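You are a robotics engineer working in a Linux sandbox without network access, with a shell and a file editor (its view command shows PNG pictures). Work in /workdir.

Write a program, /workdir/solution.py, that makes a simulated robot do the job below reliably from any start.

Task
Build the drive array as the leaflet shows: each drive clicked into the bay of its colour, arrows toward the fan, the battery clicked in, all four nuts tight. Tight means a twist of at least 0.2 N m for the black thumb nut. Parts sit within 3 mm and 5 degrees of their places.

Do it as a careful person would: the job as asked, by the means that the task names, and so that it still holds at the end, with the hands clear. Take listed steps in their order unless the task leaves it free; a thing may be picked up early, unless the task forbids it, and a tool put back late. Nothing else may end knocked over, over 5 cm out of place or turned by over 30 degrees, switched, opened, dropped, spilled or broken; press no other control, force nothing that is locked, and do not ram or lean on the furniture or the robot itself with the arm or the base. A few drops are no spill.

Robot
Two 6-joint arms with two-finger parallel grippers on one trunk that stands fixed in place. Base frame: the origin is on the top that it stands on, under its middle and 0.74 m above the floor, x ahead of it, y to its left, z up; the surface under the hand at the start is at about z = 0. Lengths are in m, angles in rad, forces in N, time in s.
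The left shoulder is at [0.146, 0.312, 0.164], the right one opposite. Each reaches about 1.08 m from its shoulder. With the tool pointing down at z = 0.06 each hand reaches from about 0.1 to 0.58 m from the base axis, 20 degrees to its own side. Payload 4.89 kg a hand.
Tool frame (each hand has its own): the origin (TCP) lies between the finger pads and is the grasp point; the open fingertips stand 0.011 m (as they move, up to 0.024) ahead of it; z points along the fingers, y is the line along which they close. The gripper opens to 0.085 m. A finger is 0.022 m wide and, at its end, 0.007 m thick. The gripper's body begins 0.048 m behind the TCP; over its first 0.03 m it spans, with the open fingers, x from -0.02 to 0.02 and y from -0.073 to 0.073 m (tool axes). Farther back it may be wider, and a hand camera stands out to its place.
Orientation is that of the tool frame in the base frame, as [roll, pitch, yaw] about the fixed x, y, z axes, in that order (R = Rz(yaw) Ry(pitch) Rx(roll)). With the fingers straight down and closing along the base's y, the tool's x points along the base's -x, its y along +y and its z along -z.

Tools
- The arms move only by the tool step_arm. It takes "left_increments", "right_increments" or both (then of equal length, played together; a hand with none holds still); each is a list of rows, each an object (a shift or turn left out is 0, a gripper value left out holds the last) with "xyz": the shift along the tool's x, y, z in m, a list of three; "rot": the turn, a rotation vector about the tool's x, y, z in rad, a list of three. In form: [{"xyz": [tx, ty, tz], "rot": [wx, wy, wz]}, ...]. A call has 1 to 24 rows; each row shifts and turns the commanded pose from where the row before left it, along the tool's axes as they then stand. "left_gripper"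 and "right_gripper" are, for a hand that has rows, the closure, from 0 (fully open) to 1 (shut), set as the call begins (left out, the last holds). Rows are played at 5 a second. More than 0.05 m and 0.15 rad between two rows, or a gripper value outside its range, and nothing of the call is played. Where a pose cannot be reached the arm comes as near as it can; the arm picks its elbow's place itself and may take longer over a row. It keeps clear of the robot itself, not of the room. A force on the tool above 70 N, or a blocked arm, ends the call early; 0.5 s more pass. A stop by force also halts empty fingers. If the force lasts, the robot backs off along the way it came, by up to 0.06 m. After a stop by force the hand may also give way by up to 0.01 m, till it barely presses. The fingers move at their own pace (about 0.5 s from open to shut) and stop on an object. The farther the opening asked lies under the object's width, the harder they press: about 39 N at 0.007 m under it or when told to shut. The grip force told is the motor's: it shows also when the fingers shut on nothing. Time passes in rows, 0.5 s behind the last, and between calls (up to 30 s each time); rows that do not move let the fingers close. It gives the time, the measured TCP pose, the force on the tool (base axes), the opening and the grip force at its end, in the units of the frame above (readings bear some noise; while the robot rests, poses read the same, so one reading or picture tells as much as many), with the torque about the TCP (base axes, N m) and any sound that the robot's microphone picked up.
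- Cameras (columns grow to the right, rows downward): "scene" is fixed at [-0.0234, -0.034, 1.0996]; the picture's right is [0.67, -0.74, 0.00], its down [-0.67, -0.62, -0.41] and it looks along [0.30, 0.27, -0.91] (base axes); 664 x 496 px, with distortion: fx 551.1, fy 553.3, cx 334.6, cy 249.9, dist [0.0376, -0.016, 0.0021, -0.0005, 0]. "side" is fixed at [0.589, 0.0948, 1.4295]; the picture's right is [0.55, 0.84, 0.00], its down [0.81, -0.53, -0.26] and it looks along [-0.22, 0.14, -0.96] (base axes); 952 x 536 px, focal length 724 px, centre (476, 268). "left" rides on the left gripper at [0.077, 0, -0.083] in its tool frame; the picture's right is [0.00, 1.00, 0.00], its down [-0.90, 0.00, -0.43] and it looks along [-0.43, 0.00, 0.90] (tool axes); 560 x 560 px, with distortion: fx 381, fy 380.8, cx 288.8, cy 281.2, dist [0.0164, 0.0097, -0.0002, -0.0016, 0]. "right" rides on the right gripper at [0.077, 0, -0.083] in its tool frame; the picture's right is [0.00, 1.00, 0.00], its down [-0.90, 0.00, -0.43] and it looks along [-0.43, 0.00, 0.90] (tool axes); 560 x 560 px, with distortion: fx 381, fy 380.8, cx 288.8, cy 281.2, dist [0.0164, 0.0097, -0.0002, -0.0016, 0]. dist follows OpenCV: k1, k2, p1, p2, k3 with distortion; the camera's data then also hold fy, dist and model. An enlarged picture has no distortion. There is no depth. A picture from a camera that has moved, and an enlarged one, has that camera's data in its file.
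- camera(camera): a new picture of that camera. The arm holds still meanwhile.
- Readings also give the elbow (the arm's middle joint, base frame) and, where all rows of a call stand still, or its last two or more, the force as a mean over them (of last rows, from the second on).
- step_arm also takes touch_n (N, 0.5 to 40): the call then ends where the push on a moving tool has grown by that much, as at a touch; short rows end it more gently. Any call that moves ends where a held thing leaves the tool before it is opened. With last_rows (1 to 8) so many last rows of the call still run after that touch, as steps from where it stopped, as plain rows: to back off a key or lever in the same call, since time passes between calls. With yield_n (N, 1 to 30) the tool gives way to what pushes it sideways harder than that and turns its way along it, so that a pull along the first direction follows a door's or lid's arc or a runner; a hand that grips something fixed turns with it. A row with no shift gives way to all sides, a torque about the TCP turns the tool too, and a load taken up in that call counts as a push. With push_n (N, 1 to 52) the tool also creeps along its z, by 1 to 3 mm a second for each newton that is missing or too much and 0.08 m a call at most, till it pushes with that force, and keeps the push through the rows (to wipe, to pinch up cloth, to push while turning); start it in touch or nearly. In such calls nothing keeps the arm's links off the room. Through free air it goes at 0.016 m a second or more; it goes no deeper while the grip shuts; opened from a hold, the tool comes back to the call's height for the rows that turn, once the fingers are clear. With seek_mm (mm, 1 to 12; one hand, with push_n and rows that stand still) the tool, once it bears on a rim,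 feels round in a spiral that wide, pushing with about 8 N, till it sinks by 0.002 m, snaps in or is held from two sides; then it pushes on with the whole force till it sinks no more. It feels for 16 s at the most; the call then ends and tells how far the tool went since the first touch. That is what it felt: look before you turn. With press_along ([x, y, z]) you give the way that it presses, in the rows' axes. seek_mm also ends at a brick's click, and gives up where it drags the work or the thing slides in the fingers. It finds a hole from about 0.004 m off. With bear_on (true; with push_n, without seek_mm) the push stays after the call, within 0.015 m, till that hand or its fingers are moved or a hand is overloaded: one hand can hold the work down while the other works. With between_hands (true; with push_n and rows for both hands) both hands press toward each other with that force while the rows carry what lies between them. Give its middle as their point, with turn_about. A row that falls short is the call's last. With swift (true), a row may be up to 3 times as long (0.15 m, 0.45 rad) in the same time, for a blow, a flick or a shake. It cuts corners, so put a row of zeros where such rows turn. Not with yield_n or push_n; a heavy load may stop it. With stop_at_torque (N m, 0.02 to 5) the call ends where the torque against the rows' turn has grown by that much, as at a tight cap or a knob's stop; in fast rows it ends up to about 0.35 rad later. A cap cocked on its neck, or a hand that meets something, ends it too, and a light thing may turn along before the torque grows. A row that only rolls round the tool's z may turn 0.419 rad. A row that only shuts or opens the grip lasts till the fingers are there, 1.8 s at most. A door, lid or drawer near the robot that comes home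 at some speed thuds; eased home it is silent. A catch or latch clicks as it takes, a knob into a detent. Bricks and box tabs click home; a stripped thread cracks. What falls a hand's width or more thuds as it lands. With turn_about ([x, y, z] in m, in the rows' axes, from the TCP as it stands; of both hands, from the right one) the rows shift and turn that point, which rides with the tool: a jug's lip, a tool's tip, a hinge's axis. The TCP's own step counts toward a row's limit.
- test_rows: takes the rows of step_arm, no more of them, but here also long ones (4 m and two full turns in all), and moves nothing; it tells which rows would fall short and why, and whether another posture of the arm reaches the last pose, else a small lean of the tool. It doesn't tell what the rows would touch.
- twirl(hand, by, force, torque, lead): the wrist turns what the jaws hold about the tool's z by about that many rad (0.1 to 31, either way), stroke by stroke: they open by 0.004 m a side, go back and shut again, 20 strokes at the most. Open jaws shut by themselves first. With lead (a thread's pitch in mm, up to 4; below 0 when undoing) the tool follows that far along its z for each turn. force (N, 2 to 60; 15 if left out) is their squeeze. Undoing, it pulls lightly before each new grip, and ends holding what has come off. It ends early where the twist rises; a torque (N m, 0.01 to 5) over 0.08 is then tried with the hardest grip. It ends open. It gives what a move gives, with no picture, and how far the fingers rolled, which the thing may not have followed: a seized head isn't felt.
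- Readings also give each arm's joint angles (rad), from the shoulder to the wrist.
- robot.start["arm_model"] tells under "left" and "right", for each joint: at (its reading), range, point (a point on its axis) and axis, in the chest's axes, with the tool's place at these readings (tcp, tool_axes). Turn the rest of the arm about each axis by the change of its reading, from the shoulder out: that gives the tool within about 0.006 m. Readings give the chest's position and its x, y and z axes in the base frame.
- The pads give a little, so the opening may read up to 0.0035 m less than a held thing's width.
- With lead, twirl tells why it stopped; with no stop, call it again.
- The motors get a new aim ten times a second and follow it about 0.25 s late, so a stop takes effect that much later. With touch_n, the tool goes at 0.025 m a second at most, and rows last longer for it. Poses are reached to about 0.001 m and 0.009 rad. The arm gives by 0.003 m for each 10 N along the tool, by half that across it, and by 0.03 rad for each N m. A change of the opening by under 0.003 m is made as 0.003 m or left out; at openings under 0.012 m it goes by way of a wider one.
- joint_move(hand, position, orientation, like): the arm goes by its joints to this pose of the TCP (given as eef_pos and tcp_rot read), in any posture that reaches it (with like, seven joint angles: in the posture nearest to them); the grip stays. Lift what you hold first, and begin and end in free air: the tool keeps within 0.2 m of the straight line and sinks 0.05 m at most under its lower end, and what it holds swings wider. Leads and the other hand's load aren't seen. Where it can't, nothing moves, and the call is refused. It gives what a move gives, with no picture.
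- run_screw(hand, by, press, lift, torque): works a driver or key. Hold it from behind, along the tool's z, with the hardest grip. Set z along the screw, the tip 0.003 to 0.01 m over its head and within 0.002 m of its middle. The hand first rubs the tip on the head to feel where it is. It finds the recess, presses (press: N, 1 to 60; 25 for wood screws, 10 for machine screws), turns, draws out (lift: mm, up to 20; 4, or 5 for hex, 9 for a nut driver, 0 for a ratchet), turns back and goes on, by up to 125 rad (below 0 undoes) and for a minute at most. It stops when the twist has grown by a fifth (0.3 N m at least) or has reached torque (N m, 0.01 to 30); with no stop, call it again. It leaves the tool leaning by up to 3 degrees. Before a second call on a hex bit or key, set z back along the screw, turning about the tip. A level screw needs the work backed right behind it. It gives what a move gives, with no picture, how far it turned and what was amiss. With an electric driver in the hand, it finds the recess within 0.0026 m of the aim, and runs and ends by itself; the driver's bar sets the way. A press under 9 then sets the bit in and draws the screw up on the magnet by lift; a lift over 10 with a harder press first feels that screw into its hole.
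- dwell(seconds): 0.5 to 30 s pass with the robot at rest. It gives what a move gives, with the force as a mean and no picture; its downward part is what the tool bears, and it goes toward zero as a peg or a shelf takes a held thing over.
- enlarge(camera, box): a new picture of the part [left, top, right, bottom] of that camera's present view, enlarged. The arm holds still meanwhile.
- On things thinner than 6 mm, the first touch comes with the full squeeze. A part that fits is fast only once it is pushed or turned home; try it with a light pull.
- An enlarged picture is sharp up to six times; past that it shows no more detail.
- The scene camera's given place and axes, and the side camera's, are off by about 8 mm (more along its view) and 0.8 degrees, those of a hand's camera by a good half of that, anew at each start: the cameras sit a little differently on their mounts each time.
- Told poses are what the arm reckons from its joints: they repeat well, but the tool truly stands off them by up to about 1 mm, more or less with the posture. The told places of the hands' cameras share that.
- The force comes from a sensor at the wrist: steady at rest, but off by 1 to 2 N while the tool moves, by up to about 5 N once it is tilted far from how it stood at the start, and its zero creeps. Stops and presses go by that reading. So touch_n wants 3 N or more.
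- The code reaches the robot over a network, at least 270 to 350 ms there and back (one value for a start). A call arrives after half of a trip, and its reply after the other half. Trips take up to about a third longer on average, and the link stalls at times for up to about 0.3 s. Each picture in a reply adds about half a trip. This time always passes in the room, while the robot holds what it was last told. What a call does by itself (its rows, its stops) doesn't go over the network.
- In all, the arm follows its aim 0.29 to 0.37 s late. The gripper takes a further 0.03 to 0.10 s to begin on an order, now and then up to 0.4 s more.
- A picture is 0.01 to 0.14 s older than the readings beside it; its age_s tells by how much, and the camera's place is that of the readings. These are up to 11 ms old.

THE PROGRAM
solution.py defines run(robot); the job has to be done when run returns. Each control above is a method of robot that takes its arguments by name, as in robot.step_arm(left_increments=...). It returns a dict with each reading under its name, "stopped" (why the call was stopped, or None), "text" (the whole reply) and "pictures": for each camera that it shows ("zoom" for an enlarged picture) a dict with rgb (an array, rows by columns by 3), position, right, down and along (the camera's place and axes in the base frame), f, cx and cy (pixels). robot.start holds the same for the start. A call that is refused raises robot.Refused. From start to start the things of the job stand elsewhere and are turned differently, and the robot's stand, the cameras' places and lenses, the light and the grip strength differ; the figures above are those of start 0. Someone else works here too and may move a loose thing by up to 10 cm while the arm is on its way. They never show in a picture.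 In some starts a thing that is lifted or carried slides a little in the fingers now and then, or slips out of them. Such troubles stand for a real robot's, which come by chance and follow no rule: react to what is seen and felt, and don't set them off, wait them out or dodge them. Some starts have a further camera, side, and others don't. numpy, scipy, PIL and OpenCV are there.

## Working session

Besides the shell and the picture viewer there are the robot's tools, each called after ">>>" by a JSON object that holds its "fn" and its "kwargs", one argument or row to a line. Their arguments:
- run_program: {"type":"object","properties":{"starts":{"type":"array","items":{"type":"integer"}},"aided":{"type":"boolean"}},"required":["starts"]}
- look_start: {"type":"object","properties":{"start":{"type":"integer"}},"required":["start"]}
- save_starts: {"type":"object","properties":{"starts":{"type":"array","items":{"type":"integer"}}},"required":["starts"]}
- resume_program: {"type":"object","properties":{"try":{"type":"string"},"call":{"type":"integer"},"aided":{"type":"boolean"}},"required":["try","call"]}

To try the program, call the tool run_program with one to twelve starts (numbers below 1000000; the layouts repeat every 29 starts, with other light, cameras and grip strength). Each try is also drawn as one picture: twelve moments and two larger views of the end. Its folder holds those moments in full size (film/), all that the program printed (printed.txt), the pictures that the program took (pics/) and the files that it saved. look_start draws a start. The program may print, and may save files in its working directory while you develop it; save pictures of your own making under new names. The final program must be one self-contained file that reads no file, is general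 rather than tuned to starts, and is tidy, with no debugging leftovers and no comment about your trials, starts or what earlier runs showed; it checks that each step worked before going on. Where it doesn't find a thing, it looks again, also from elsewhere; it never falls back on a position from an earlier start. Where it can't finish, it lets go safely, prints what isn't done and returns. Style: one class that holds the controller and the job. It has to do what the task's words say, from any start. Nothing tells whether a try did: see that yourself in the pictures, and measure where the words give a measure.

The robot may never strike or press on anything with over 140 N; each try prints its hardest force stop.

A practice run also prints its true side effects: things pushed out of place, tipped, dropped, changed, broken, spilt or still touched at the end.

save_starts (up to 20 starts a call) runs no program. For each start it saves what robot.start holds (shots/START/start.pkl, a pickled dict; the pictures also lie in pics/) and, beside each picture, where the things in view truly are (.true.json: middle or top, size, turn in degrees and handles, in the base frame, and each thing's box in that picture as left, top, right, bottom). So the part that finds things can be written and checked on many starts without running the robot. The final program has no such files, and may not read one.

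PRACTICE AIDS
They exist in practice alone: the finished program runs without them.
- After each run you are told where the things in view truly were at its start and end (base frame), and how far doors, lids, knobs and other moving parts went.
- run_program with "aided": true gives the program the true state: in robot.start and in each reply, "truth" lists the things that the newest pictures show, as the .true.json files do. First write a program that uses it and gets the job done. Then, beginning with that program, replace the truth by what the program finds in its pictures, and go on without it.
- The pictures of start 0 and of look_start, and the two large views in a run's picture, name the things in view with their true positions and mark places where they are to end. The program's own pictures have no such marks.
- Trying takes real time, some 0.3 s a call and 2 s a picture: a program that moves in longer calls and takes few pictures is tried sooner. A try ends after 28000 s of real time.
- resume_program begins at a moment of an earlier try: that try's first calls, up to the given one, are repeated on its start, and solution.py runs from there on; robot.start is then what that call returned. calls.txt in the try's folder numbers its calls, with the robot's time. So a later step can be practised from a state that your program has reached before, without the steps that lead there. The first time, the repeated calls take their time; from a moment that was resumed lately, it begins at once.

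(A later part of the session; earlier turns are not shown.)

>>> {"fn": "run_program", "kwargs": {
  "starts": [0,2,4,5,9,10,13,14,15,17,21,22],
  "aided": true
}}

```text
start 0: the program ran to its end; ended at 732 s after 357 calls; force stops 0; side effects: none; picture: runs/008_start0/film.png
truly, at the start (base frame, m): black fan cassette middle [0.425, 0.045, 0.058], turned -90.0 degrees; white dust filter middle [0.425, -0.015, 0.062], turned -90.0 degrees; silver top plate middle [0.428, 0.24, 0.029], turned -90.0 degrees; silver sleeve middle [0.245, 0.05, 0.052], turned -90.0 degrees; silver sleeve middle [0.245, -0.005, 0.052], turned -90.0 degrees; silver sleeve middle [0.31, 0.05, 0.052], turned -90.0 degrees; silver sleeve middle [0.31, -0.005, 0.052], turned -90.0 degrees; red drive middle [0.29, 0.5, 0.061], turned -90.0 degrees; yellow drive middle [0.29, 0.42, 0.061], turned -90.0 degrees; green drive middle [0.29, 0.54, 0.061], turned -90.0 degrees; blue drive middle [0.29, 0.46, 0.061], turned -90.0 degrees; orange battery middle [0.388, 0.476, 0.045], turned -105.0 degrees; black thumb nut middle [0.074, 0.229, 0.008], turned 36.0 degrees; black thumb nut middle [0.359, -0.11, 0.01], turned -76.0 degrees; black thumb nut middle [0.137, -0.002, 0.008], turned 38.0 degrees; black thumb nut middle [0.458, -0.124, 0.015], turned -165.0 degrees
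truly, at the end (base frame, m): black fan cassette middle [0.274, 0.175, 0.094], turned -91.0 degrees; white dust filter middle [0.425, -0.015, 0.062], turned -90.0 degrees; silver top plate middle [0.278, 0.24, 0.168], turned -89.0 degrees; silver sleeve middle [0.229, 0.362, 0.088], turned -46.0 degrees; silver sleeve middle [0.332, 0.363, 0.088], turned -35.0 degrees; silver sleeve middle [0.217, 0.061, 0.016], turned -7.0 degrees; silver sleeve middle [0.326, 0.117, 0.052], turned -90.0 degrees; red drive middle [0.279, 0.308, 0.097], turned -88.0 degrees; yellow drive middle [0.273, 0.288, 0.071], turned -97.0 degrees; green drive middle [0.29, 0.54, 0.061], turned -90.0 degrees; blue drive middle [0.268, 0.25, 0.088], turned -97.0 degrees; orange battery middle [0.281, 0.357, 0.055], turned -97.0 degrees; black thumb nut middle [0.074, 0.229, 0.008], turned 36.0 degrees; black thumb nut middle [0.359, -0.11, 0.01], turned -76.0 degrees; black thumb nut middle [0.137, -0.002, 0.008], turned 38.0 degrees; black thumb nut middle [0.458, -0.124, 0.015], turned -165.0 degrees

start 2: the program ran to its end; ended at 711 s after 373 calls; force stops 0; side effects: none; picture: runs/008_start2/film.png
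truly, at the start (base frame, m): black fan cassette middle [0.375, -0.105, 0.058], turned -90.0 degrees; white dust filter middle [0.375, -0.165, 0.062], turned -90.0 degrees; silver top plate middle [0.378, 0.09, 0.029], turned -90.0 degrees; silver sleeve middle [0.195, -0.1, 0.052], turned -90.0 degrees; silver sleeve middle [0.195, -0.155, 0.052], turned -90.0 degrees; silver sleeve middle [0.26, -0.1, 0.052], turned -90.0 degrees; silver sleeve middle [0.26, -0.155, 0.052], turned -90.0 degrees; red drive middle [0.24, 0.35, 0.061], turned -90.0 degrees; yellow drive middle [0.24, 0.27, 0.061], turned -90.0 degrees; green drive middle [0.24, 0.39, 0.061], turned -90.0 degrees; blue drive middle [0.24, 0.31, 0.061], turned -90.0 degrees; orange battery middle [0.323, 0.326, 0.045], turned 71.0 degrees; black thumb nut middle [0.298, -0.111, 0.017], turned -88.0 degrees; black thumb nut middle [0.025, -0.171, 0.008], turned 66.0 degrees; black thumb nut middle [0.253, -0.235, 0.017], turned 26.0 degrees; black thumb nut middle [0.382, -0.27, 0.01], turned 173.0 degrees
truly, at the end (base frame, m): black fan cassette middle [0.229, 0.026, 0.068], turned -90.0 degrees; white dust filter middle [0.228, -0.008, 0.072], turned -90.0 degrees; silver top plate middle [0.226, 0.089, 0.161], turned -89.0 degrees; silver sleeve middle [0.178, 0.212, 0.088], turned -40.0 degrees; silver sleeve middle [0.278, 0.212, 0.088], turned -45.0 degrees; silver sleeve middle [0.178, -0.031, 0.088], turned -90.0 degrees; silver sleeve middle [0.278, -0.031, 0.088], turned -42.0 degrees; red drive middle [0.206, 0.164, 0.081], turned -90.0 degrees; yellow drive middle [0.228, 0.131, 0.071], turned -90.0 degrees; green drive middle [0.228, 0.098, 0.071], turned -90.0 degrees; blue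 drive middle [0.228, 0.065, 0.071], turned -90.0 degrees; orange battery middle [0.228, 0.2, 0.055], turned 90.0 degrees; black thumb nut middle [0.298, -0.111, 0.017], turned -88.0 degrees; black thumb nut middle [0.025, -0.171, 0.008], turned 66.0 degrees; black thumb nut middle [0.253, -0.235, 0.017], turned 26.0 degrees; black thumb nut middle [0.382, -0.27, 0.01], turned 173.0 degrees

start 4: the program ran to its end; ended at 676 s after 374 calls; force stops 0; side effects: none; picture: runs/008_start4/film.png
truly, at the start (base frame, m): black fan cassette middle [0.392, -0.304, 0.031], turned 163.0 degrees; white dust filter middle [0.375, -0.165, 0.062], turned -90.0 degrees; silver top plate middle [0.378, 0.09, 0.029], turned -90.0 degrees; silver sleeve middle [0.195, -0.1, 0.052], turned -90.0 degrees; silver sleeve middle [0.195, -0.155, 0.052], turned -90.0 degrees; silver sleeve middle [0.26, -0.1, 0.052], turned -90.0 degrees; silver sleeve middle [0.26, -0.155, 0.052], turned -90.0 degrees; red drive middle [0.24, 0.35, 0.061], turned -90.0 degrees; yellow drive middle [0.24, 0.27, 0.061], turned -90.0 degrees; green drive middle [0.24, 0.39, 0.061], turned -90.0 degrees; blue drive middle [0.24, 0.31, 0.061], turned -90.0 degrees; orange battery middle [0.334, 0.269, 0.045], turned -39.0 degrees; black thumb nut middle [0.019, -0.165, 0.008], turned 151.0 degrees; black thumb nut middle [0.296, -0.206, 0.017], turned -80.0 degrees; black thumb nut middle [0.107, -0.166, 0.008], turned -79.0 degrees; black thumb nut middle [0.113, -0.04, 0.008], turned 57.0 degrees
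truly, at the end (base frame, m): black fan cassette middle [0.392, -0.304, 0.031], turned 163.0 degrees; white dust filter middle [0.228, -0.009, 0.072], turned -90.0 degrees; silver top plate middle [0.228, 0.09, 0.151], turned -90.0 degrees; silver sleeve middle [0.178, 0.212, 0.088], turned -65.0 degrees; silver sleeve middle [0.278, 0.213, 0.088], turned -45.0 degrees; silver sleeve middle [0.178, -0.032, 0.088], turned -69.0 degrees; silver sleeve middle [0.278, -0.031, 0.088], turned -45.0 degrees; red drive middle [0.228, 0.164, 0.071], turned -90.0 degrees; yellow drive middle [0.228, 0.131, 0.071], turned -90.0 degrees; green drive middle [0.228, 0.098, 0.071], turned -90.0 degrees; blue drive middle [0.228, 0.065, 0.071], turned -90.0 degrees; orange battery middle [0.228, 0.2, 0.055], turned -90.0 degrees; black thumb nut middle [0.019, -0.165, 0.008], turned 151.0 degrees; black thumb nut middle [0.278, 0.212, 0.148], turned 28.0 degrees; black thumb nut middle [0.107, -0.166, 0.008], turned -79.0 degrees; black thumb nut middle [0.113, -0.04, 0.008], turned 57.0 degrees

start 5: the program ran to its end; ended at 704 s after 350 calls; force stops 0; side effects: none; picture: runs/008_start5/film.png
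truly, at the start (base frame, m): black fan cassette middle [0.425, 0.045, 0.058], turned -90.0 degrees; white dust filter middle [0.425, -0.015, 0.062], turned -90.0 degrees; silver top plate middle [0.428, 0.24, 0.029], turned -90.0 degrees; silver sleeve middle [0.245, 0.05, 0.052], turned -90.0 degrees; silver sleeve middle [0.245, -0.005, 0.052], turned -90.0 degrees; silver sleeve middle [0.31, 0.05, 0.052], turned -90.0 degrees; silver sleeve middle [0.31, -0.005, 0.052], turned -90.0 degrees; red drive middle [0.29, 0.5, 0.061], turned -90.0 degrees; yellow drive middle [0.29, 0.42, 0.061], turned -90.0 degrees; green drive middle [0.29, 0.54, 0.061], turned -90.0 degrees; blue drive middle [0.29, 0.46, 0.061], turned -90.0 degrees; orange battery middle [0.462, 0.539, 0.045], turned 45.0 degrees; black thumb nut middle [0.119, 0.105, 0.008], turned 45.0 degrees; black thumb nut middle [0.252, -0.091, 0.017], turned 138.0 degrees; black thumb nut middle [0.337, -0.117, 0.01], turned -94.0 degrees; black thumb nut middle [0.15, -0.097, 0.008], turned -120.0 degrees
truly, at the end (base frame, m): black fan cassette middle [0.425, 0.045, 0.058], turned -90.0 degrees; white dust filter middle [0.272, 0.136, 0.098], turned -91.0 degrees; silver top plate middle [0.283, 0.23, 0.169], turned -89.0 degrees; silver sleeve middle [0.228, 0.363, 0.088], turned -46.0 degrees; silver sleeve middle [0.28, 0.419, 0.028], turned -83.0 degrees; silver sleeve middle [0.216, 0.061, 0.016], turned -7.0 degrees; silver sleeve middle [0.327, 0.116, 0.052], turned -90.0 degrees; red drive middle [0.278, 0.339, 0.09], turned -97.0 degrees; yellow drive middle [0.272, 0.287, 0.071], turned -97.0 degrees; green drive middle [0.29, 0.54, 0.061], turned -90.0 degrees; blue drive middle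 [0.269, 0.249, 0.088], turned -97.0 degrees; orange battery middle [0.28, 0.357, 0.055], turned 83.0 degrees; black thumb nut middle [0.119, 0.105, 0.008], turned 45.0 degrees; black thumb nut middle [0.252, -0.091, 0.017], turned 138.0 degrees; black thumb nut middle [0.337, -0.117, 0.01], turned -94.0 degrees; black thumb nut middle [0.15, -0.097, 0.008], turned -120.0 degrees

start 9: the program ran to its end; ended at 678 s after 386 calls; force stops 0; side effects: none; picture: runs/008_start9/film.png
truly, at the start (base frame, m): black fan cassette middle [0.303, -0.1, 0.058], turned -7.0 degrees; white dust filter middle [0.375, -0.165, 0.062], turned -90.0 degrees; silver top plate middle [0.378, 0.09, 0.029], turned -90.0 degrees; silver sleeve middle [0.195, -0.1, 0.052], turned -90.0 degrees; silver sleeve middle [0.195, -0.155, 0.052], turned -90.0 degrees; silver sleeve middle [0.26, -0.1, 0.052], turned -90.0 degrees; silver sleeve middle [0.26, -0.155, 0.052], turned -90.0 degrees; red drive middle [0.24, 0.35, 0.061], turned -90.0 degrees; yellow drive middle [0.24, 0.27, 0.061], turned -90.0 degrees; green drive middle [0.24, 0.39, 0.061], turned -90.0 degrees; blue drive middle [0.24, 0.31, 0.061], turned -90.0 degrees; orange battery middle [0.396, 0.29, 0.045], turned 161.0 degrees; black thumb nut middle [0.098, -0.223, 0.008], turned -139.0 degrees; black thumb nut middle [0.274, -0.235, 0.017], turned 148.0 degrees; black thumb nut middle [0.374, -0.265, 0.013], turned -177.0 degrees; black thumb nut middle [0.197, -0.242, 0.017], turned 10.0 degrees
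truly, at the end (base frame, m): black fan cassette middle [0.228, 0.026, 0.068], turned -89.0 degrees; white dust filter middle [0.228, -0.009, 0.072], turned -90.0 degrees; silver top plate middle [0.228, 0.09, 0.151], turned -90.0 degrees; silver sleeve middle [0.179, 0.212, 0.088], turned -45.0 degrees; silver sleeve middle [0.278, 0.212, 0.088], turned -45.0 degrees; silver sleeve middle [0.178, -0.032, 0.088], turned -90.0 degrees; silver sleeve middle [0.278, -0.032, 0.088], turned -45.0 degrees; red drive middle [0.228, 0.164, 0.071], turned -90.0 degrees; yellow drive middle [0.228, 0.131, 0.071], turned -90.0 degrees; green drive middle [0.228, 0.098, 0.071], turned -90.0 degrees; blue drive middle [0.228, 0.065, 0.071], turned -90.0 degrees; orange battery middle [0.228, 0.2, 0.055], turned 90.0 degrees; black thumb nut middle [0.098, -0.223, 0.008], turned -139.0 degrees; black thumb nut middle [0.278, 0.212, 0.148], turned -113.0 degrees; black thumb nut middle [0.374, -0.265, 0.013], turned -177.0 degrees; black thumb nut middle [0.197, -0.242, 0.017], turned 10.0 degrees

start 10: the program ran to its end; ended at 715 s after 352 calls; force stops 0; side effects: none; picture: runs/008_start10/film.png
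truly, at the start (base frame, m): black fan cassette middle [0.425, 0.045, 0.058], turned -90.0 degrees; white dust filter middle [0.425, -0.015, 0.062], turned -90.0 degrees; silver top plate middle [0.428, 0.24, 0.029], turned -90.0 degrees; silver sleeve middle [0.245, 0.05, 0.052], turned -90.0 degrees; silver sleeve middle [0.245, -0.005, 0.052], turned -90.0 degrees; silver sleeve middle [0.31, 0.05, 0.052], turned -90.0 degrees; silver sleeve middle [0.31, -0.005, 0.052], turned -90.0 degrees; red drive middle [0.29, 0.5, 0.061], turned -90.0 degrees; yellow drive middle [0.29, 0.42, 0.061], turned -90.0 degrees; green drive middle [0.29, 0.54, 0.061], turned -90.0 degrees; blue drive middle [0.29, 0.46, 0.061], turned -90.0 degrees; orange battery middle [0.493, 0.484, 0.045], turned 173.0 degrees; black thumb nut middle [0.294, -0.112, 0.01], turned 36.0 degrees; black thumb nut middle [0.097, -0.029, 0.008], turned 120.0 degrees; black thumb nut middle [0.227, -0.115, 0.008], turned -120.0 degrees; black thumb nut middle [0.097, 0.105, 0.008], turned 122.0 degrees
truly, at the end (base frame, m): black fan cassette middle [0.425, 0.045, 0.058], turned -90.0 degrees; white dust filter middle [0.276, 0.136, 0.098], turned -90.0 degrees; silver top plate middle [0.277, 0.231, 0.169], turned -90.0 degrees; silver sleeve middle [0.228, 0.362, 0.088], turned -46.0 degrees; silver sleeve middle [0.331, 0.362, 0.088], turned -1.0 degrees; silver sleeve middle [0.23, 0.117, 0.088], turned -90.0 degrees; silver sleeve middle [0.328, 0.117, 0.052], turned -90.0 degrees; red drive middle [0.278, 0.339, 0.09], turned -96.0 degrees; yellow drive middle [0.273, 0.288, 0.071], turned -95.0 degrees; green drive middle [0.29, 0.54, 0.061], turned -90.0 degrees; blue drive middle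 [0.273, 0.217, 0.097], turned -90.0 degrees; orange battery middle [0.281, 0.357, 0.055], turned -96.0 degrees; black thumb nut middle [0.294, -0.112, 0.01], turned 35.0 degrees; black thumb nut middle [0.097, -0.029, 0.008], turned 120.0 degrees; black thumb nut middle [0.227, -0.115, 0.008], turned -120.0 degrees; black thumb nut middle [0.097, 0.105, 0.008], turned 122.0 degrees

start 13: the program ran to its end; ended at 665 s after 354 calls; force stops 0; side effects: none; picture: runs/008_start13/film.png
truly, at the start (base frame, m): black fan cassette middle [0.375, -0.105, 0.058], turned -90.0 degrees; white dust filter middle [0.375, -0.165, 0.062], turned -90.0 degrees; silver top plate middle [0.378, 0.09, 0.029], turned -90.0 degrees; silver sleeve middle [0.195, -0.1, 0.052], turned -90.0 degrees; silver sleeve middle [0.195, -0.155, 0.052], turned -90.0 degrees; silver sleeve middle [0.26, -0.1, 0.052], turned -90.0 degrees; silver sleeve middle [0.26, -0.155, 0.052], turned -90.0 degrees; red drive middle [0.24, 0.35, 0.061], turned -90.0 degrees; yellow drive middle [0.24, 0.27, 0.061], turned -90.0 degrees; green drive middle [0.24, 0.39, 0.061], turned -90.0 degrees; blue drive middle [0.24, 0.31, 0.061], turned -90.0 degrees; orange battery middle [0.324, 0.367, 0.045], turned 175.0 degrees; black thumb nut middle [0.145, -0.214, 0.01], turned 114.0 degrees; black thumb nut middle [0.037, -0.205, 0.008], turned -90.0 degrees; black thumb nut middle [0.286, -0.249, 0.017], turned 38.0 degrees; black thumb nut middle [0.353, -0.268, 0.01], turned 87.0 degrees
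truly, at the end (base frame, m): black fan cassette middle [0.228, 0.026, 0.068], turned -90.0 degrees; white dust filter middle [0.227, -0.009, 0.072], turned -90.0 degrees; silver top plate middle [0.227, 0.09, 0.151], turned -90.0 degrees; silver sleeve middle [0.177, 0.212, 0.088], turned -45.0 degrees; silver sleeve middle [0.277, 0.212, 0.088], turned -44.0 degrees; silver sleeve middle [0.178, -0.031, 0.088], turned -88.0 degrees; silver sleeve middle [0.277, -0.031, 0.088], turned -45.0 degrees; red drive middle [0.228, 0.164, 0.071], turned -90.0 degrees; yellow drive middle [0.228, 0.131, 0.071], turned -90.0 degrees; green drive middle [0.228, 0.098, 0.071], turned -90.0 degrees; blue drive middle [0.228, 0.065, 0.072], turned -90.0 degrees; orange battery middle [0.324, 0.367, 0.045], turned 174.0 degrees; black thumb nut middle [0.145, -0.214, 0.01], turned 114.0 degrees; black thumb nut middle [0.037, -0.205, 0.008], turned -90.0 degrees; black thumb nut middle [0.177, -0.032, 0.148], turned 157.0 degrees; black thumb nut middle [0.353, -0.268, 0.01], turned 87.0 degrees

start 14: the program ran to its end; ended at 879 s after 452 calls; force stops 0; side effects: none; picture: runs/008_start14/film.png
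truly, at the start (base frame, m): black fan cassette middle [0.425, -0.005, 0.058], turned -90.0 degrees; white dust filter middle [0.425, -0.065, 0.062], turned -90.0 degrees; silver top plate middle [0.428, 0.19, 0.029], turned -90.0 degrees; silver sleeve middle [0.245, 0.0, 0.052], turned -90.0 degrees; silver sleeve middle [0.245, -0.055, 0.052], turned -90.0 degrees; silver sleeve middle [0.31, 0.0, 0.052], turned -90.0 degrees; silver sleeve middle [0.31, -0.055, 0.052], turned -90.0 degrees; red drive middle [0.29, 0.45, 0.061], turned -90.0 degrees; yellow drive middle [0.29, 0.37, 0.061], turned -90.0 degrees; green drive middle [0.29, 0.49, 0.061], turned -90.0 degrees; blue drive middle [0.29, 0.41, 0.061], turned -90.0 degrees; orange battery middle [0.468, 0.376, 0.045], turned -102.0 degrees; black thumb nut middle [0.119, -0.064, 0.008], turned -35.0 degrees; black thumb nut middle [0.159, -0.13, 0.008], turned -52.0 degrees; black thumb nut middle [0.182, -0.007, 0.008], turned 120.0 degrees; black thumb nut middle [0.448, -0.16, 0.012], turned 96.0 degrees
truly, at the end (base frame, m): black fan cassette middle [0.278, 0.126, 0.068], turned -90.0 degrees; white dust filter middle [0.278, 0.091, 0.072], turned -90.0 degrees; silver top plate middle [0.278, 0.19, 0.151], turned -90.0 degrees; silver sleeve middle [0.227, 0.312, 0.088], turned -1.0 degrees; silver sleeve middle [0.327, 0.313, 0.088], turned -52.0 degrees; silver sleeve middle [0.228, 0.068, 0.088], turned -90.0 degrees; silver sleeve middle [0.328, 0.069, 0.088], turned -90.0 degrees; red drive middle [0.286, 0.45, 0.067], turned -91.0 degrees; yellow drive middle [0.277, 0.231, 0.071], turned -90.0 degrees; green drive middle [0.277, 0.198, 0.071], turned -90.0 degrees; blue drive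 middle [0.278, 0.165, 0.071], turned -90.0 degrees; orange battery middle [0.277, 0.3, 0.055], turned -90.0 degrees; black thumb nut middle [0.227, 0.312, 0.148], turned 98.0 degrees; black thumb nut middle [0.327, 0.312, 0.148], turned 111.0 degrees; black thumb nut middle [0.228, 0.068, 0.148], turned -158.0 degrees; black thumb nut middle [0.447, -0.16, 0.01], turned 97.0 degrees

start 15: the program ran to its end; ended at 839 s after 428 calls; force stops 0; side effects: none; picture: runs/008_start15/film.png
truly, at the start (base frame, m): black fan cassette middle [0.375, -0.055, 0.058], turned -90.0 degrees; white dust filter middle [0.375, -0.115, 0.062], turned -90.0 degrees; silver top plate middle [0.378, 0.14, 0.029], turned -90.0 degrees; silver sleeve middle [0.195, -0.05, 0.052], turned -90.0 degrees; silver sleeve middle [0.195, -0.105, 0.052], turned -90.0 degrees; silver sleeve middle [0.26, -0.05, 0.052], turned -90.0 degrees; silver sleeve middle [0.26, -0.105, 0.052], turned -90.0 degrees; red drive middle [0.24, 0.4, 0.061], turned -90.0 degrees; yellow drive middle [0.24, 0.32, 0.061], turned -90.0 degrees; green drive middle [0.24, 0.44, 0.061], turned -90.0 degrees; blue drive middle [0.24, 0.36, 0.061], turned -90.0 degrees; orange battery middle [0.36, 0.332, 0.045], turned -93.0 degrees; black thumb nut middle [0.327, -0.175, 0.017], turned -167.0 degrees; black thumb nut middle [0.394, -0.182, 0.017], turned -34.0 degrees; black thumb nut middle [0.104, -0.094, 0.008], turned -98.0 degrees; black thumb nut middle [0.13, -0.092, 0.015], turned -73.0 degrees
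truly, at the end (base frame, m): black fan cassette middle [0.228, 0.076, 0.068], turned -90.0 degrees; white dust filter middle [0.227, 0.042, 0.072], turned -90.0 degrees; silver top plate middle [0.228, 0.14, 0.151], turned -90.0 degrees; silver sleeve middle [0.178, 0.263, 0.088], turned -40.0 degrees; silver sleeve middle [0.278, 0.262, 0.088], turned -47.0 degrees; silver sleeve middle [0.177, 0.019, 0.088], turned -90.0 degrees; silver sleeve middle [0.277, 0.018, 0.088], turned -45.0 degrees; red drive middle [0.228, 0.214, 0.071], turned -90.0 degrees; yellow drive middle [0.228, 0.181, 0.071], turned -90.0 degrees; green drive middle [0.228, 0.148, 0.071], turned -90.0 degrees; blue drive middle [0.228, 0.115, 0.071], turned -90.0 degrees; orange battery middle [0.228, 0.25, 0.055], turned -90.0 degrees; black thumb nut middle [0.178, 0.263, 0.148], turned -54.0 degrees; black thumb nut middle [0.278, 0.262, 0.148], turned 67.0 degrees; black thumb nut middle [0.177, 0.019, 0.148], turned -16.0 degrees; black thumb nut middle [0.124, -0.092, 0.008], turned -66.0 degrees

start 17: the program ran to its end; ended at 801 s after 427 calls; force stops 0; side effects: none; picture: runs/008_start17/film.png
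truly, at the start (base frame, m): black fan cassette middle [0.425, -0.055, 0.058], turned -90.0 degrees; white dust filter middle [0.425, -0.115, 0.062], turned -90.0 degrees; silver top plate middle [0.428, 0.14, 0.029], turned -90.0 degrees; silver sleeve middle [0.245, -0.05, 0.052], turned -90.0 degrees; silver sleeve middle [0.245, -0.105, 0.052], turned -90.0 degrees; silver sleeve middle [0.31, -0.05, 0.052], turned -90.0 degrees; silver sleeve middle [0.31, -0.105, 0.052], turned -90.0 degrees; red drive middle [0.29, 0.4, 0.061], turned -90.0 degrees; yellow drive middle [0.29, 0.32, 0.061], turned -90.0 degrees; green drive middle [0.29, 0.44, 0.061], turned -90.0 degrees; blue drive middle [0.29, 0.36, 0.061], turned -90.0 degrees; orange battery middle [0.411, 0.429, 0.045], turned 131.0 degrees; black thumb nut middle [0.212, -0.143, 0.017], turned -70.0 degrees; black thumb nut middle [0.159, -0.099, 0.008], turned 7.0 degrees; black thumb nut middle [0.392, -0.219, 0.01], turned -82.0 degrees; black thumb nut middle [0.269, -0.157, 0.017], turned -95.0 degrees
truly, at the end (base frame, m): black fan cassette middle [0.277, 0.076, 0.068], turned -90.0 degrees; white dust filter middle [0.278, 0.041, 0.072], turned -90.0 degrees; silver top plate middle [0.278, 0.14, 0.151], turned -90.0 degrees; silver sleeve middle [0.228, 0.261, 0.088], turned -54.0 degrees; silver sleeve middle [0.327, 0.262, 0.088], turned -41.0 degrees; silver sleeve middle [0.228, 0.018, 0.088], turned -90.0 degrees; silver sleeve middle [0.329, 0.018, 0.088], turned -90.0 degrees; red drive middle [0.278, 0.214, 0.071], turned -90.0 degrees; yellow drive middle [0.278, 0.181, 0.071], turned -90.0 degrees; green drive middle [0.278, 0.148, 0.071], turned -90.0 degrees; blue drive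 middle [0.278, 0.115, 0.071], turned -90.0 degrees; orange battery middle [0.277, 0.25, 0.055], turned 90.0 degrees; black thumb nut middle [0.227, 0.262, 0.148], turned 73.0 degrees; black thumb nut middle [0.327, 0.262, 0.148], turned 126.0 degrees; black thumb nut middle [0.392, -0.219, 0.01], turned -82.0 degrees; black thumb nut middle [0.351, -0.148, 0.017], turned -88.0 degrees

start 21: the program ran to its end; ended at 720 s after 353 calls; force stops 0; side effects: none; picture: runs/008_start21/film.png
truly, at the start (base frame, m): black fan cassette middle [0.085, 0.059, 0.049], turned -6.0 degrees; white dust filter middle [0.425, -0.015, 0.062], turned -90.0 degrees; silver top plate middle [0.428, 0.24, 0.029], turned -90.0 degrees; silver sleeve middle [0.245, 0.05, 0.052], turned -90.0 degrees; silver sleeve middle [0.245, -0.005, 0.052], turned -90.0 degrees; silver sleeve middle [0.31, 0.05, 0.052], turned -90.0 degrees; silver sleeve middle [0.31, -0.005, 0.052], turned -90.0 degrees; red drive middle [0.29, 0.5, 0.061], turned -90.0 degrees; yellow drive middle [0.29, 0.42, 0.061], turned -90.0 degrees; green drive middle [0.29, 0.54, 0.061], turned -90.0 degrees; blue drive middle [0.29, 0.46, 0.061], turned -90.0 degrees; orange battery middle [0.449, 0.476, 0.045], turned -51.0 degrees; black thumb nut middle [0.145, 0.056, 0.008], turned -72.0 degrees; black thumb nut middle [0.312, -0.095, 0.017], turned 101.0 degrees; black thumb nut middle [0.246, -0.078, 0.017], turned -18.0 degrees; black thumb nut middle [0.079, -0.116, 0.008], turned -167.0 degrees
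truly, at the end (base frame, m): black fan cassette middle [0.085, 0.059, 0.049], turned -6.0 degrees; white dust filter middle [0.276, 0.14, 0.098], turned -90.0 degrees; silver top plate middle [0.279, 0.24, 0.169], turned -90.0 degrees; silver sleeve middle [0.225, 0.362, 0.088], turned -36.0 degrees; silver sleeve middle [0.331, 0.363, 0.088], turned -23.0 degrees; silver sleeve middle [0.223, 0.055, 0.016], turned 177.0 degrees; silver sleeve middle [0.377, 0.092, 0.016], turned -101.0 degrees; red drive middle [0.279, 0.338, 0.09], turned -95.0 degrees; yellow drive middle [0.275, 0.287, 0.071], turned -95.0 degrees; green drive middle [0.29, 0.54, 0.061], turned -90.0 degrees; blue drive middle [0.275, 0.216, 0.097], turned -91.0 degrees; orange battery middle [0.28, 0.356, 0.055], turned 85.0 degrees; black thumb nut middle [0.145, 0.056, 0.008], turned -72.0 degrees; black thumb nut middle [0.312, -0.095, 0.017], turned 101.0 degrees; black thumb nut middle [0.246, -0.078, 0.017], turned -18.0 degrees; black thumb nut middle [0.079, -0.116, 0.008], turned -167.0 degrees

start 22: the program ran to its end; ended at 831 s after 434 calls; force stops 0; side effects: none; picture: runs/008_start22/film.png
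truly, at the start (base frame, m): black fan cassette middle [0.341, -0.13, 0.058], turned 148.0 degrees; white dust filter middle [0.425, -0.065, 0.062], turned -90.0 degrees; silver top plate middle [0.428, 0.19, 0.029], turned -90.0 degrees; silver sleeve middle [0.245, 0.0, 0.052], turned -90.0 degrees; silver sleeve middle [0.245, -0.055, 0.052], turned -90.0 degrees; silver sleeve middle [0.31, 0.0, 0.052], turned -90.0 degrees; silver sleeve middle [0.31, -0.055, 0.052], turned -90.0 degrees; red drive middle [0.29, 0.45, 0.061], turned -90.0 degrees; yellow drive middle [0.29, 0.37, 0.061], turned -90.0 degrees; green drive middle [0.29, 0.49, 0.061], turned -90.0 degrees; blue drive middle [0.29, 0.41, 0.061], turned -90.0 degrees; orange battery middle [0.428, 0.483, 0.045], turned -126.0 degrees; black thumb nut middle [0.23, -0.17, 0.013], turned 54.0 degrees; black thumb nut middle [0.155, 0.028, 0.008], turned 171.0 degrees; black thumb nut middle [0.137, -0.08, 0.008], turned 1.0 degrees; black thumb nut middle [0.464, -0.126, 0.017], turned -114.0 degrees
truly, at the end (base frame, m): black fan cassette middle [0.277, 0.126, 0.068], turned 90.0 degrees; white dust filter middle [0.276, 0.092, 0.072], turned -90.0 degrees; silver top plate middle [0.277, 0.189, 0.151], turned -91.0 degrees; silver sleeve middle [0.228, 0.313, 0.088], turned 0.0 degrees; silver sleeve middle [0.328, 0.312, 0.088], turned -31.0 degrees; silver sleeve middle [0.225, 0.069, 0.088], turned -90.0 degrees; silver sleeve middle [0.326, 0.068, 0.088], turned -77.0 degrees; red drive middle [0.277, 0.264, 0.071], turned -90.0 degrees; yellow drive middle [0.277, 0.231, 0.071], turned -91.0 degrees; green drive middle [0.277, 0.198, 0.071], turned -90.0 degrees; blue drive middle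 [0.277, 0.165, 0.071], turned -91.0 degrees; orange battery middle [0.278, 0.3, 0.055], turned -90.0 degrees; black thumb nut middle [0.23, -0.17, 0.013], turned 54.0 degrees; black thumb nut middle [0.328, 0.312, 0.148], turned -69.0 degrees; black thumb nut middle [0.226, 0.069, 0.148], turned 79.0 degrees; black thumb nut middle [0.326, 0.068, 0.148], turned -62.0 degrees
```

```bash
cd /workdir; for s in 0 2 4 5 9 10 13 14 15 17 21 22; do echo "== $s"; grep -E "^(NO|LOST|BLOCKED|MOVED|SLID|NEW)|leant|out of reach|thud|left the|Error|cpu" runs/008_start$s/log.txt | cut -c1-110 | awk '{printf "%s; ", $0}' | cut -c1-1100; echo; done
```

```text
== 0
108 step L 206s [290.6 459.4 154.0] [0.6 -0.3 179.9] F [-0.1 0.8 -0.9] M [-90 -80 30] g24.6 c=0.71 the left up; 109 step L 207s [289.3 460.4 155.9] [-0.3 0.1 179.9] F [-0.2 -0.0 -0.4] M [20 10 0] g24.6  the left upper arm ; 110 step L 209s [290.8 460.6 154.6] [0.4 0.0 179.9] F [0.0 0.2 0.2] M [-20 0 0] g24.6  the left upper arm lean; 111 step L 210s [289.5 459.3 154.7] [-0.3 0.1 179.9] F [0.6 0.4 -0.2] M [-120 120 20] g24.6  the left upper ar; MOVED blue [-4.5 32.0 17.0] -95.0 34; 139 step L 273s [285.1 500.7 155.6] [-0.3 -7.9 -178.4] F [0.5 0.2 -0.5] M [70 110 -10] g25.4 c=0.71 the left u; MOVED red [3.5 -5.0 26.0] -87.0 0; NOPLAN; MOVED fan [-0.5 -1.0 26.0] -91.0 0; NOPLAN; MOVED sleeve [4.5 2.0 0.0] -34.0 0; MOVED sleeve [-10.5 -57.0 -72.0] -7.0 90; MOVED sleeve [-1.5 -1.0 -36.0] -90.0 0; MOVED plate [0.5 0.0 17.0] -89.0 1; NOPLAN; NOPLAN; NOPLAN; NOPLAN; cpu 18.866453074; 

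== 2
SLID sought yellow [-1.8 0.7 0.8] -90.0 2; SLID sought red [3.8 0.6 1.3] -90.0 8; SLID in red [6.3 0.5 6.8] -90.0 16; MOVED red [-20.5 -1.0 11.0] -89.0 45; 319 step R 599s [277.7 -32.3 223.3] [-0.1 -0.1 -89.9] F [0.3 0.8 0.2] M [-90 10 -10] g24.0 c=0.72 heard: thud; SLID sought plate [-0.6 -0.9 -0.0] -89.0 3; SLID in plate [-0.6 -1.0 -0.0] -89.0 3; MOVED plate [-1.5 -1.0 10.0] -89.0 3; NOPLAN; NOPLAN; NOPLAN; NOPLAN; cpu 19.858226547; 

== 4
SLID over green [0.0 -0.5 -4.1] -90.0 0; SLID sought green [0.2 -0.1 -4.1] -90.0 1; SLID in green [0.2 -0.1 -4.1] -90.0 0; NOPLAN; NOPLAN; SLID grasp nut [-0.0 -0.9 1.0] -80.0 2; SLID lift nut [0.4 -0.6 1.4] -80.0 2; SLID over nut [-0.2 0.4 0.8] -45.0 2; MOVED nut [0.5 0.0 6.0] 28.0 0; NOPLAN; BLOCKED; cpu 18.750641994; 

== 5
SLID in yellow [0.3 0.2 2.5] -91.0 0; 110 step L 213s [290.9 459.8 152.2] [0.3 -0.2 179.7] F [0.0 -0.1 -0.7] M [60 -20 20] g25.2 c=0.71 the left upp; SLID in blue [-1.3 -0.0 28.3] -90.0 0; MOVED blue [0.5 1.0 26.0] -90.0 0; 137 step L 273s [285.6 500.2 151.3] [0.4 -8.5 -178.7] F [-0.4 -0.1 -0.8] M [40 0 20] g24.8 c=0.71 the left upp; SLID sought red [-0.7 -0.2 0.4] -87.0 2; SLID in red [-3.1 0.5 28.8] -88.0 0; MOVED red [-0.5 3.0 26.0] -88.0 2; NOPLAN; NOPLAN; MOVED filter [-1.5 0.0 26.0] -91.0 0; SLID sought sleeve [0.3 -1.1 3.0] -37.0 1; SLID in sleeve [-0.4 -0.8 4.9] -36.0 1; 250 step R 514s [324.2 363.4 275.3] [0.3 -0.2 -89.8] F [-0.5 -0.4 0.4] M [-50 -40 0] g23.5  heard: thud; MOVED sleeve [-47.5 57.0 -60.0] -83.0 85; MOVED sleeve [-11.5 -57.0 -72.0] -7.0 90; MOVED sleeve [-0.5 -2.0 -36.0] -90.0 0; MOVED plate [5.5 -10.0 18.0] -89.0 1; NOPLAN; NOPLAN; NOPLAN; NOPLAN; cpu 18.296974705; 

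== 9
NOPLAN; MOVED nut [0.5 0.0 6.0] -113.0 0; NOPLAN; NOPLAN; cpu 22.886893915; 

== 10
SLID in yellow [-1.3 -0.1 2.2] -89.0 0; 108 step L 217s [305.2 459.9 218.3] [0.2 1.4 -178.8] F [0.6 0.6 -0.3] M [-90 70 -30] g84.8  the left upper arm; 110 step L 220s [289.3 459.3 151.6] [0.1 0.9 -178.9] F [0.6 0.7 -0.8] M [-40 40 -20] g24.4 c=0.71 the left upp; MOVED blue [-2.5 1.0 26.0] -90.0 0; MOVED red [1.5 25.0 19.0] -96.0 33; NOPLAN; NOPLAN; MOVED filter [1.5 -2.0 26.0] -90.0 0; MOVED sleeve [3.5 1.0 0.0] 0.0 0; MOVED sleeve [0.5 -1.0 -36.0] -90.0 0; MOVED plate [-0.5 -9.0 18.0] -90.0 1; NOPLAN; NOPLAN; NOPLAN; NOPLAN; cpu 19.431178976; 

== 13
NOPLAN; SLID sought blue [0.3 0.4 0.9] -90.0 3; SLID in blue [1.0 0.1 0.9] -90.0 3; SLID over red [-0.4 0.0 -3.5] -90.0 0; SLID in red [-0.2 -0.1 -3.7] -90.0 0; SLID lift sleeve [0.1 0.1 -7.0] -90.0 1; SLID over sleeve [-0.7 -0.0 -7.2] -90.0 1; SLID in sleeve [-1.0 0.3 -6.6] -90.0 1; NOPLAN; NOPLAN; MOVED nut [-0.5 0.0 6.0] 157.0 0; NOPLAN; cpu 19.207752144; 

== 14
39 step R 75s [151.5 394.3 340.6] [7.8 -14.3 25.8] F [0.6 1.1 -0.1] M [-90 50 0] g85.3  right hand out of reac; SLID over yellow [0.5 0.4 -4.9] -90.0 0; SLID sought yellow [0.1 -0.5 -5.6] -90.0 0; SLID in yellow [-0.1 0.1 -5.3] -90.0 0; 144 step R 260s [291.8 393.6 227.6] [0.0 -14.8 0.2] F [0.0 0.4 -0.2] M [-30 0 -10] g0.0  stopped in row 5 (rig; LOST False; MOVED red [-3.0 0.0 6.0] -91.0 12; 265 step L 484s [226.9 311.9 222.8] [0.1 -0.1 -0.2] F [-0.5 -0.2 -0.5] M [20 -50 -10] g24.8 c=0.72 heard: thud; SLID lift plate [0.9 -0.6 -3.9] -90.0 0; SLID over plate [0.2 0.6 -3.2] -90.0 0; SLID in plate [0.7 -0.1 -3.5] -90.0 0; SLID grasp nut [0.6 -0.7 0.0] -35.0 3; SLID lift nut [0.5 -1.1 0.7] -35.0 3; MOVED nut [0.5 0.0 6.0] 98.0 0; SLID grasp nut [0.6 -0.1 -0.0] -54.0 2; SLID lift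 nut [0.4 -0.1 0.3] -54.0 2; SLID over nut [0.3 -0.5 -0.0] 42.0 2; MOVED nut [-0.5 0.0 6.0] 111.0 0; SLID grasp nut [0.0 -0.5 -0.0] 119.0 3; SLID lift nut [-0.6 0.1 -0.1] 119.0 3; SLID over nut [-0.6 -0.3 0.2] 134.0 2; MOVED nut [0.5 0.0 6.0] -158.0 0; NOPLAN; cpu 21.444264823; 

== 15
SLID sought green [0.1 -0.6 0.7] -90.0 3; SLID in green [-0.1 -0.4 1.7] -90.0 2; SLID grasp nut [-0.4 -0.5 2.0] -159.0 1; SLID over nut [-0.5 -0.3 2.4] -127.0 1; MOVED nut [-0.5 1.0 6.0] -54.0 0; SLID grasp nut [0.7 -0.5 2.0] -40.0 2; SLID lift nut [0.6 -0.2 1.5] -40.0 2; SLID over nut [-0.0 0.3 1.9] -6.0 2; SLID in nut [0.1 -0.2 2.0] -6.0 0; MOVED nut [0.5 0.0 6.0] 67.0 0; MOVED nut [-0.5 1.0 6.0] -16.0 0; NOPLAN; cpu 21.931008515; 

== 17
SLID in battery [-1.0 0.2 2.2] 90.0 0; 251 step L 457s [228.6 262.1 222.8] [-0.1 0.0 135.0] F [-0.5 -0.4 0.7] M [10 -70 -10] g24.0 c=0.72 heard: thud; 279 step L 508s [328.1 261.7 220.9] [0.3 0.1 -179.8] F [-0.5 -0.4 0.6] M [30 -90 0] g24.0 c=0.72 heard: thud; SLID grasp nut [0.1 0.0 -0.0] -70.0 2; SLID lift nut [0.4 0.2 0.2] -70.0 2; SLID over nut [0.3 -0.1 0.5] -1.0 2; MOVED nut [-0.5 0.0 6.0] 73.0 0; MOVED nut [-0.5 0.0 6.0] 126.0 0; NOPLAN; SLID grasp nut [82.1 9.0 0.0] -88.0 0; SLID lift nut [82.3 8.9 -30.1] -88.0 0; LOST True; MOVED nut [82.0 9.0 0.0] -88.0 0; cpu 22.70706093; 

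== 21
106 step L 198s [290.3 460.7 155.4] [0.1 -0.1 179.6] F [0.1 0.7 -0.3] M [-70 -10 10] g25.2 c=0.71 the left upp; 107 step L 199s [290.9 459.9 155.5] [0.0 -0.1 -179.9] F [-0.4 0.1 -0.3] M [-20 -50 10] g25.2  the left upper a; 108 step L 201s [290.0 460.2 154.7] [0.0 -0.1 -179.9] F [-0.3 0.3 -0.3] M [-50 -40 0] g25.2  the left upper ar; MOVED blue [-0.5 -1.0 26.0] -90.0 0; 134 step L 259s [288.3 499.6 154.9] [-0.1 -8.3 -179.1] F [0.3 0.6 -0.8] M [-40 30 30] g25.7 c=0.71 the left up; MOVED red [0.5 24.0 19.0] -95.0 31; NOPLAN; NOPLAN; MOVED filter [1.5 0.0 26.0] -90.0 0; SLID sought sleeve [-1.2 1.0 0.1] -41.0 3; SLID in sleeve [-0.3 1.1 0.2] -41.0 3; MOVED sleeve [3.5 1.0 0.0] -22.0 0; MOVED sleeve [-4.5 -63.0 -72.0] 177.0 90; MOVED sleeve [49.5 -26.0 -72.0] -101.0 90; MOVED plate [1.5 0.0 18.0] -90.0 1; NOPLAN; NOPLAN; NOPLAN; NOPLAN; cpu 19.360277402; 

== 22
39 step R 75s [151.8 394.6 340.6] [7.5 -14.4 26.9] F [1.2 -0.3 -1.0] M [70 130 60] g85.2  right hand out of re; NOPLAN; MOVED nut [0.5 0.0 6.0] -68.0 0; SLID grasp nut [0.1 -0.3 1.0] 3.0 2; SLID lift nut [0.2 -0.6 0.1] 3.0 2; MOVED nut [-1.5 1.0 6.0] 79.0 0; SLID grasp nut [-0.2 -0.4 -0.0] -114.0 3; SLID lift nut [-0.2 -0.4 0.6] -114.0 3; SLID over nut [0.4 -0.8 0.5] -135.0 3; MOVED nut [-1.5 0.0 6.0] -62.0 0; cpu 23.299472887; 
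```

```bash
cd /workdir; sed -n '/===== red/,/===== green/p' runs/008_start14/log.txt | cut -c1-260 | tail -14; echo; sed -n '/===== battery/,/===== yellow/p' runs/008_start9/log.txt | cut -c1-200 | tail -22; for s in 0 5 10 21; do grep leant runs/008_start$s/log.txt | sed 's/F \[.*g[0-9.]* //' | cut -c1-140; done
```

```text
INHAND grasp red [0.0 -0.1 0.0] -90.0 0
142 step R 257s [287.0 450.3 145.5] [-0.2 -14.8 0.2] F [-0.0 0.3 -0.9] M [-50 -20 -30] g12.7  
143 pic lift red
INHAND lift red [0.0 -0.1 -0.4] -90.0 0
OFF [-0.0 -0.0 0.0] home [274.3 264.0 125.1]
144 step R 260s [291.8 393.6 227.6] [0.0 -14.8 0.2] F [0.0 0.4 -0.2] M [-30 0 -10] g0.0  stopped in row 5 (right hand): the held thing left the tool; the commanded pose is now the measured one
145 step R 261s [291.9 393.4 227.7] [-0.2 -14.8 0.2] F [0.1 0.7 0.1] M [-80 -20 -20] g0.0  
LOST False
146 pic lost
147 step R 264s [291.9 393.4 227.8] [-0.2 -14.8 0.2] F [0.1 0.7 0.1] M [-40 20 -20] g85.3 c=0.0 
148 step R 266s [227.7 394.0 294.6] [-0.1 -19.7 0.2] F [0.3 0.5 0.2] M [-60 30 -40] g85.3  
149 pic lost
MOVED red [-3.0 0.0 6.0] -91.0 12
===== green [290.0 490.0 61.0] 0

50 step R 88s [224.7 200.7 125.7] [-0.1 0.1 180.0] F [0.1 0.4 -1.3] M [-10 -20 20] g19.9  
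51 step R 89s [224.6 200.8 124.1] [-0.1 0.1 180.0] F [-0.1 0.7 -1.4] M [-40 -50 10] g19.9  
52 pic over battery
INHAND over battery [0.6 0.1 0.3] 90.0 0
53 pic foot battery
54 step R 92s [224.8 200.9 119.3] [-0.1 0.1 180.0] F [-0.6 0.2 0.3] M [-10 -80 20] g19.9 touch_n=4 stopped in row 5 (right hand): TOUCH
55 step R 94s [224.8 200.9 119.3] [-0.1 0.1 180.0] F [-0.2 0.4 0.5] M [-80 -50 20] g19.9  
56 step R 95s [224.8 200.9 119.3] [-0.1 0.1 180.0] F [-0.2 0.3 0.6] M [-30 -40 20] g19.9  
57 step R 102s [227.0 200.8 101.4] [0.1 0.8 179.5] F [-0.3 -0.5 4.9] M [0 -120 60] g19.9 push_n=9 seek_mm=4 press_along=[ 0. -0.  1.] the right tool went since the first touch: [0.0023, -0.0003, -0.01
SEEK [-0.7 0.8 8.0]
58 pic sought battery
INHAND sought battery [0.7 -0.7 -0.0] 90.0 1
59 step R 106s [227.6 200.9 93.2] [0.2 0.6 179.5] F [-2.1 -5.1 22.7] M [-360 190 40] g19.9 touch_n=30 heard: snap
PUSH heard: snap [2.2 -0.0 -0.2]
60 step R 107s [227.6 200.8 93.3] [0.0 0.6 179.5] F [0.1 0.1 1.2] M [-70 90 30] g19.9  
61 step R 109s [227.6 200.7 93.3] [0.0 0.6 179.5] F [0.2 0.8 -2.3] M [-20 70 50] g19.9  
62 pic in battery
INHAND in battery [0.3 -0.7 0.1] 90.0 0
63 step R 111s [227.6 200.7 94.2] [0.0 1.1 179.5] F [0.1 0.6 -0.3] M [-50 20 20] g28.5 c=0.67 
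64 step R 112s [227.3 200.7 139.8] [-0.1 1.1 179.5] F [-0.7 0.1 0.3] M [-60 -20 0] g28.5  
65 pic done battery
===== yellow [240.0 270.0 61.0] 0
108 step L 206s [290.6 459.4 154.0] [0.6 -0.3 179.9] c=0.71 the left upper arm leant on something, up to 19 N
109 step L 207s [289.3 460.4 155.9] [-0.3 0.1 179.9]  the left upper arm leant on something, up to 16 N
110 step L 209s [290.8 460.6 154.6] [0.4 0.0 179.9]  the left upper arm leant on something, up to 9 N
111 step L 210s [289.5 459.3 154.7] [-0.3 0.1 179.9]  the left upper arm leant on something, up to 8 N
139 step L 273s [285.1 500.7 155.6] [-0.3 -7.9 -178.4] c=0.71 the left upper arm leant on something, up to 17 N
110 step L 213s [290.9 459.8 152.2] [0.3 -0.2 179.7] c=0.71 the left upper arm leant on something, up to 31 N
137 step L 273s [285.6 500.2 151.3] [0.4 -8.5 -178.7] c=0.71 the left upper arm leant on something, up to 25 N
108 step L 217s [305.2 459.9 218.3] [0.2 1.4 -178.8]  the left upper arm leant on something, up to 16 N
110 step L 220s [289.3 459.3 151.6] [0.1 0.9 -178.9] c=0.71 the left upper arm leant on something, up to 23 N
106 step L 198s [290.3 460.7 155.4] [0.1 -0.1 179.6] c=0.71 the left upper arm leant on something, up to 25 N
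107 step L 199s [290.9 459.9 155.5] [0.0 -0.1 -179.9]  the left upper arm leant on something, up to 6 N
108 step L 201s [290.0 460.2 154.7] [0.0 -0.1 -179.9]  the left upper arm leant on something, up to 8 N
134 step L 259s [288.3 499.6 154.9] [-0.1 -8.3 -179.1] c=0.71 the left upper arm leant on something, up to 23 N
```

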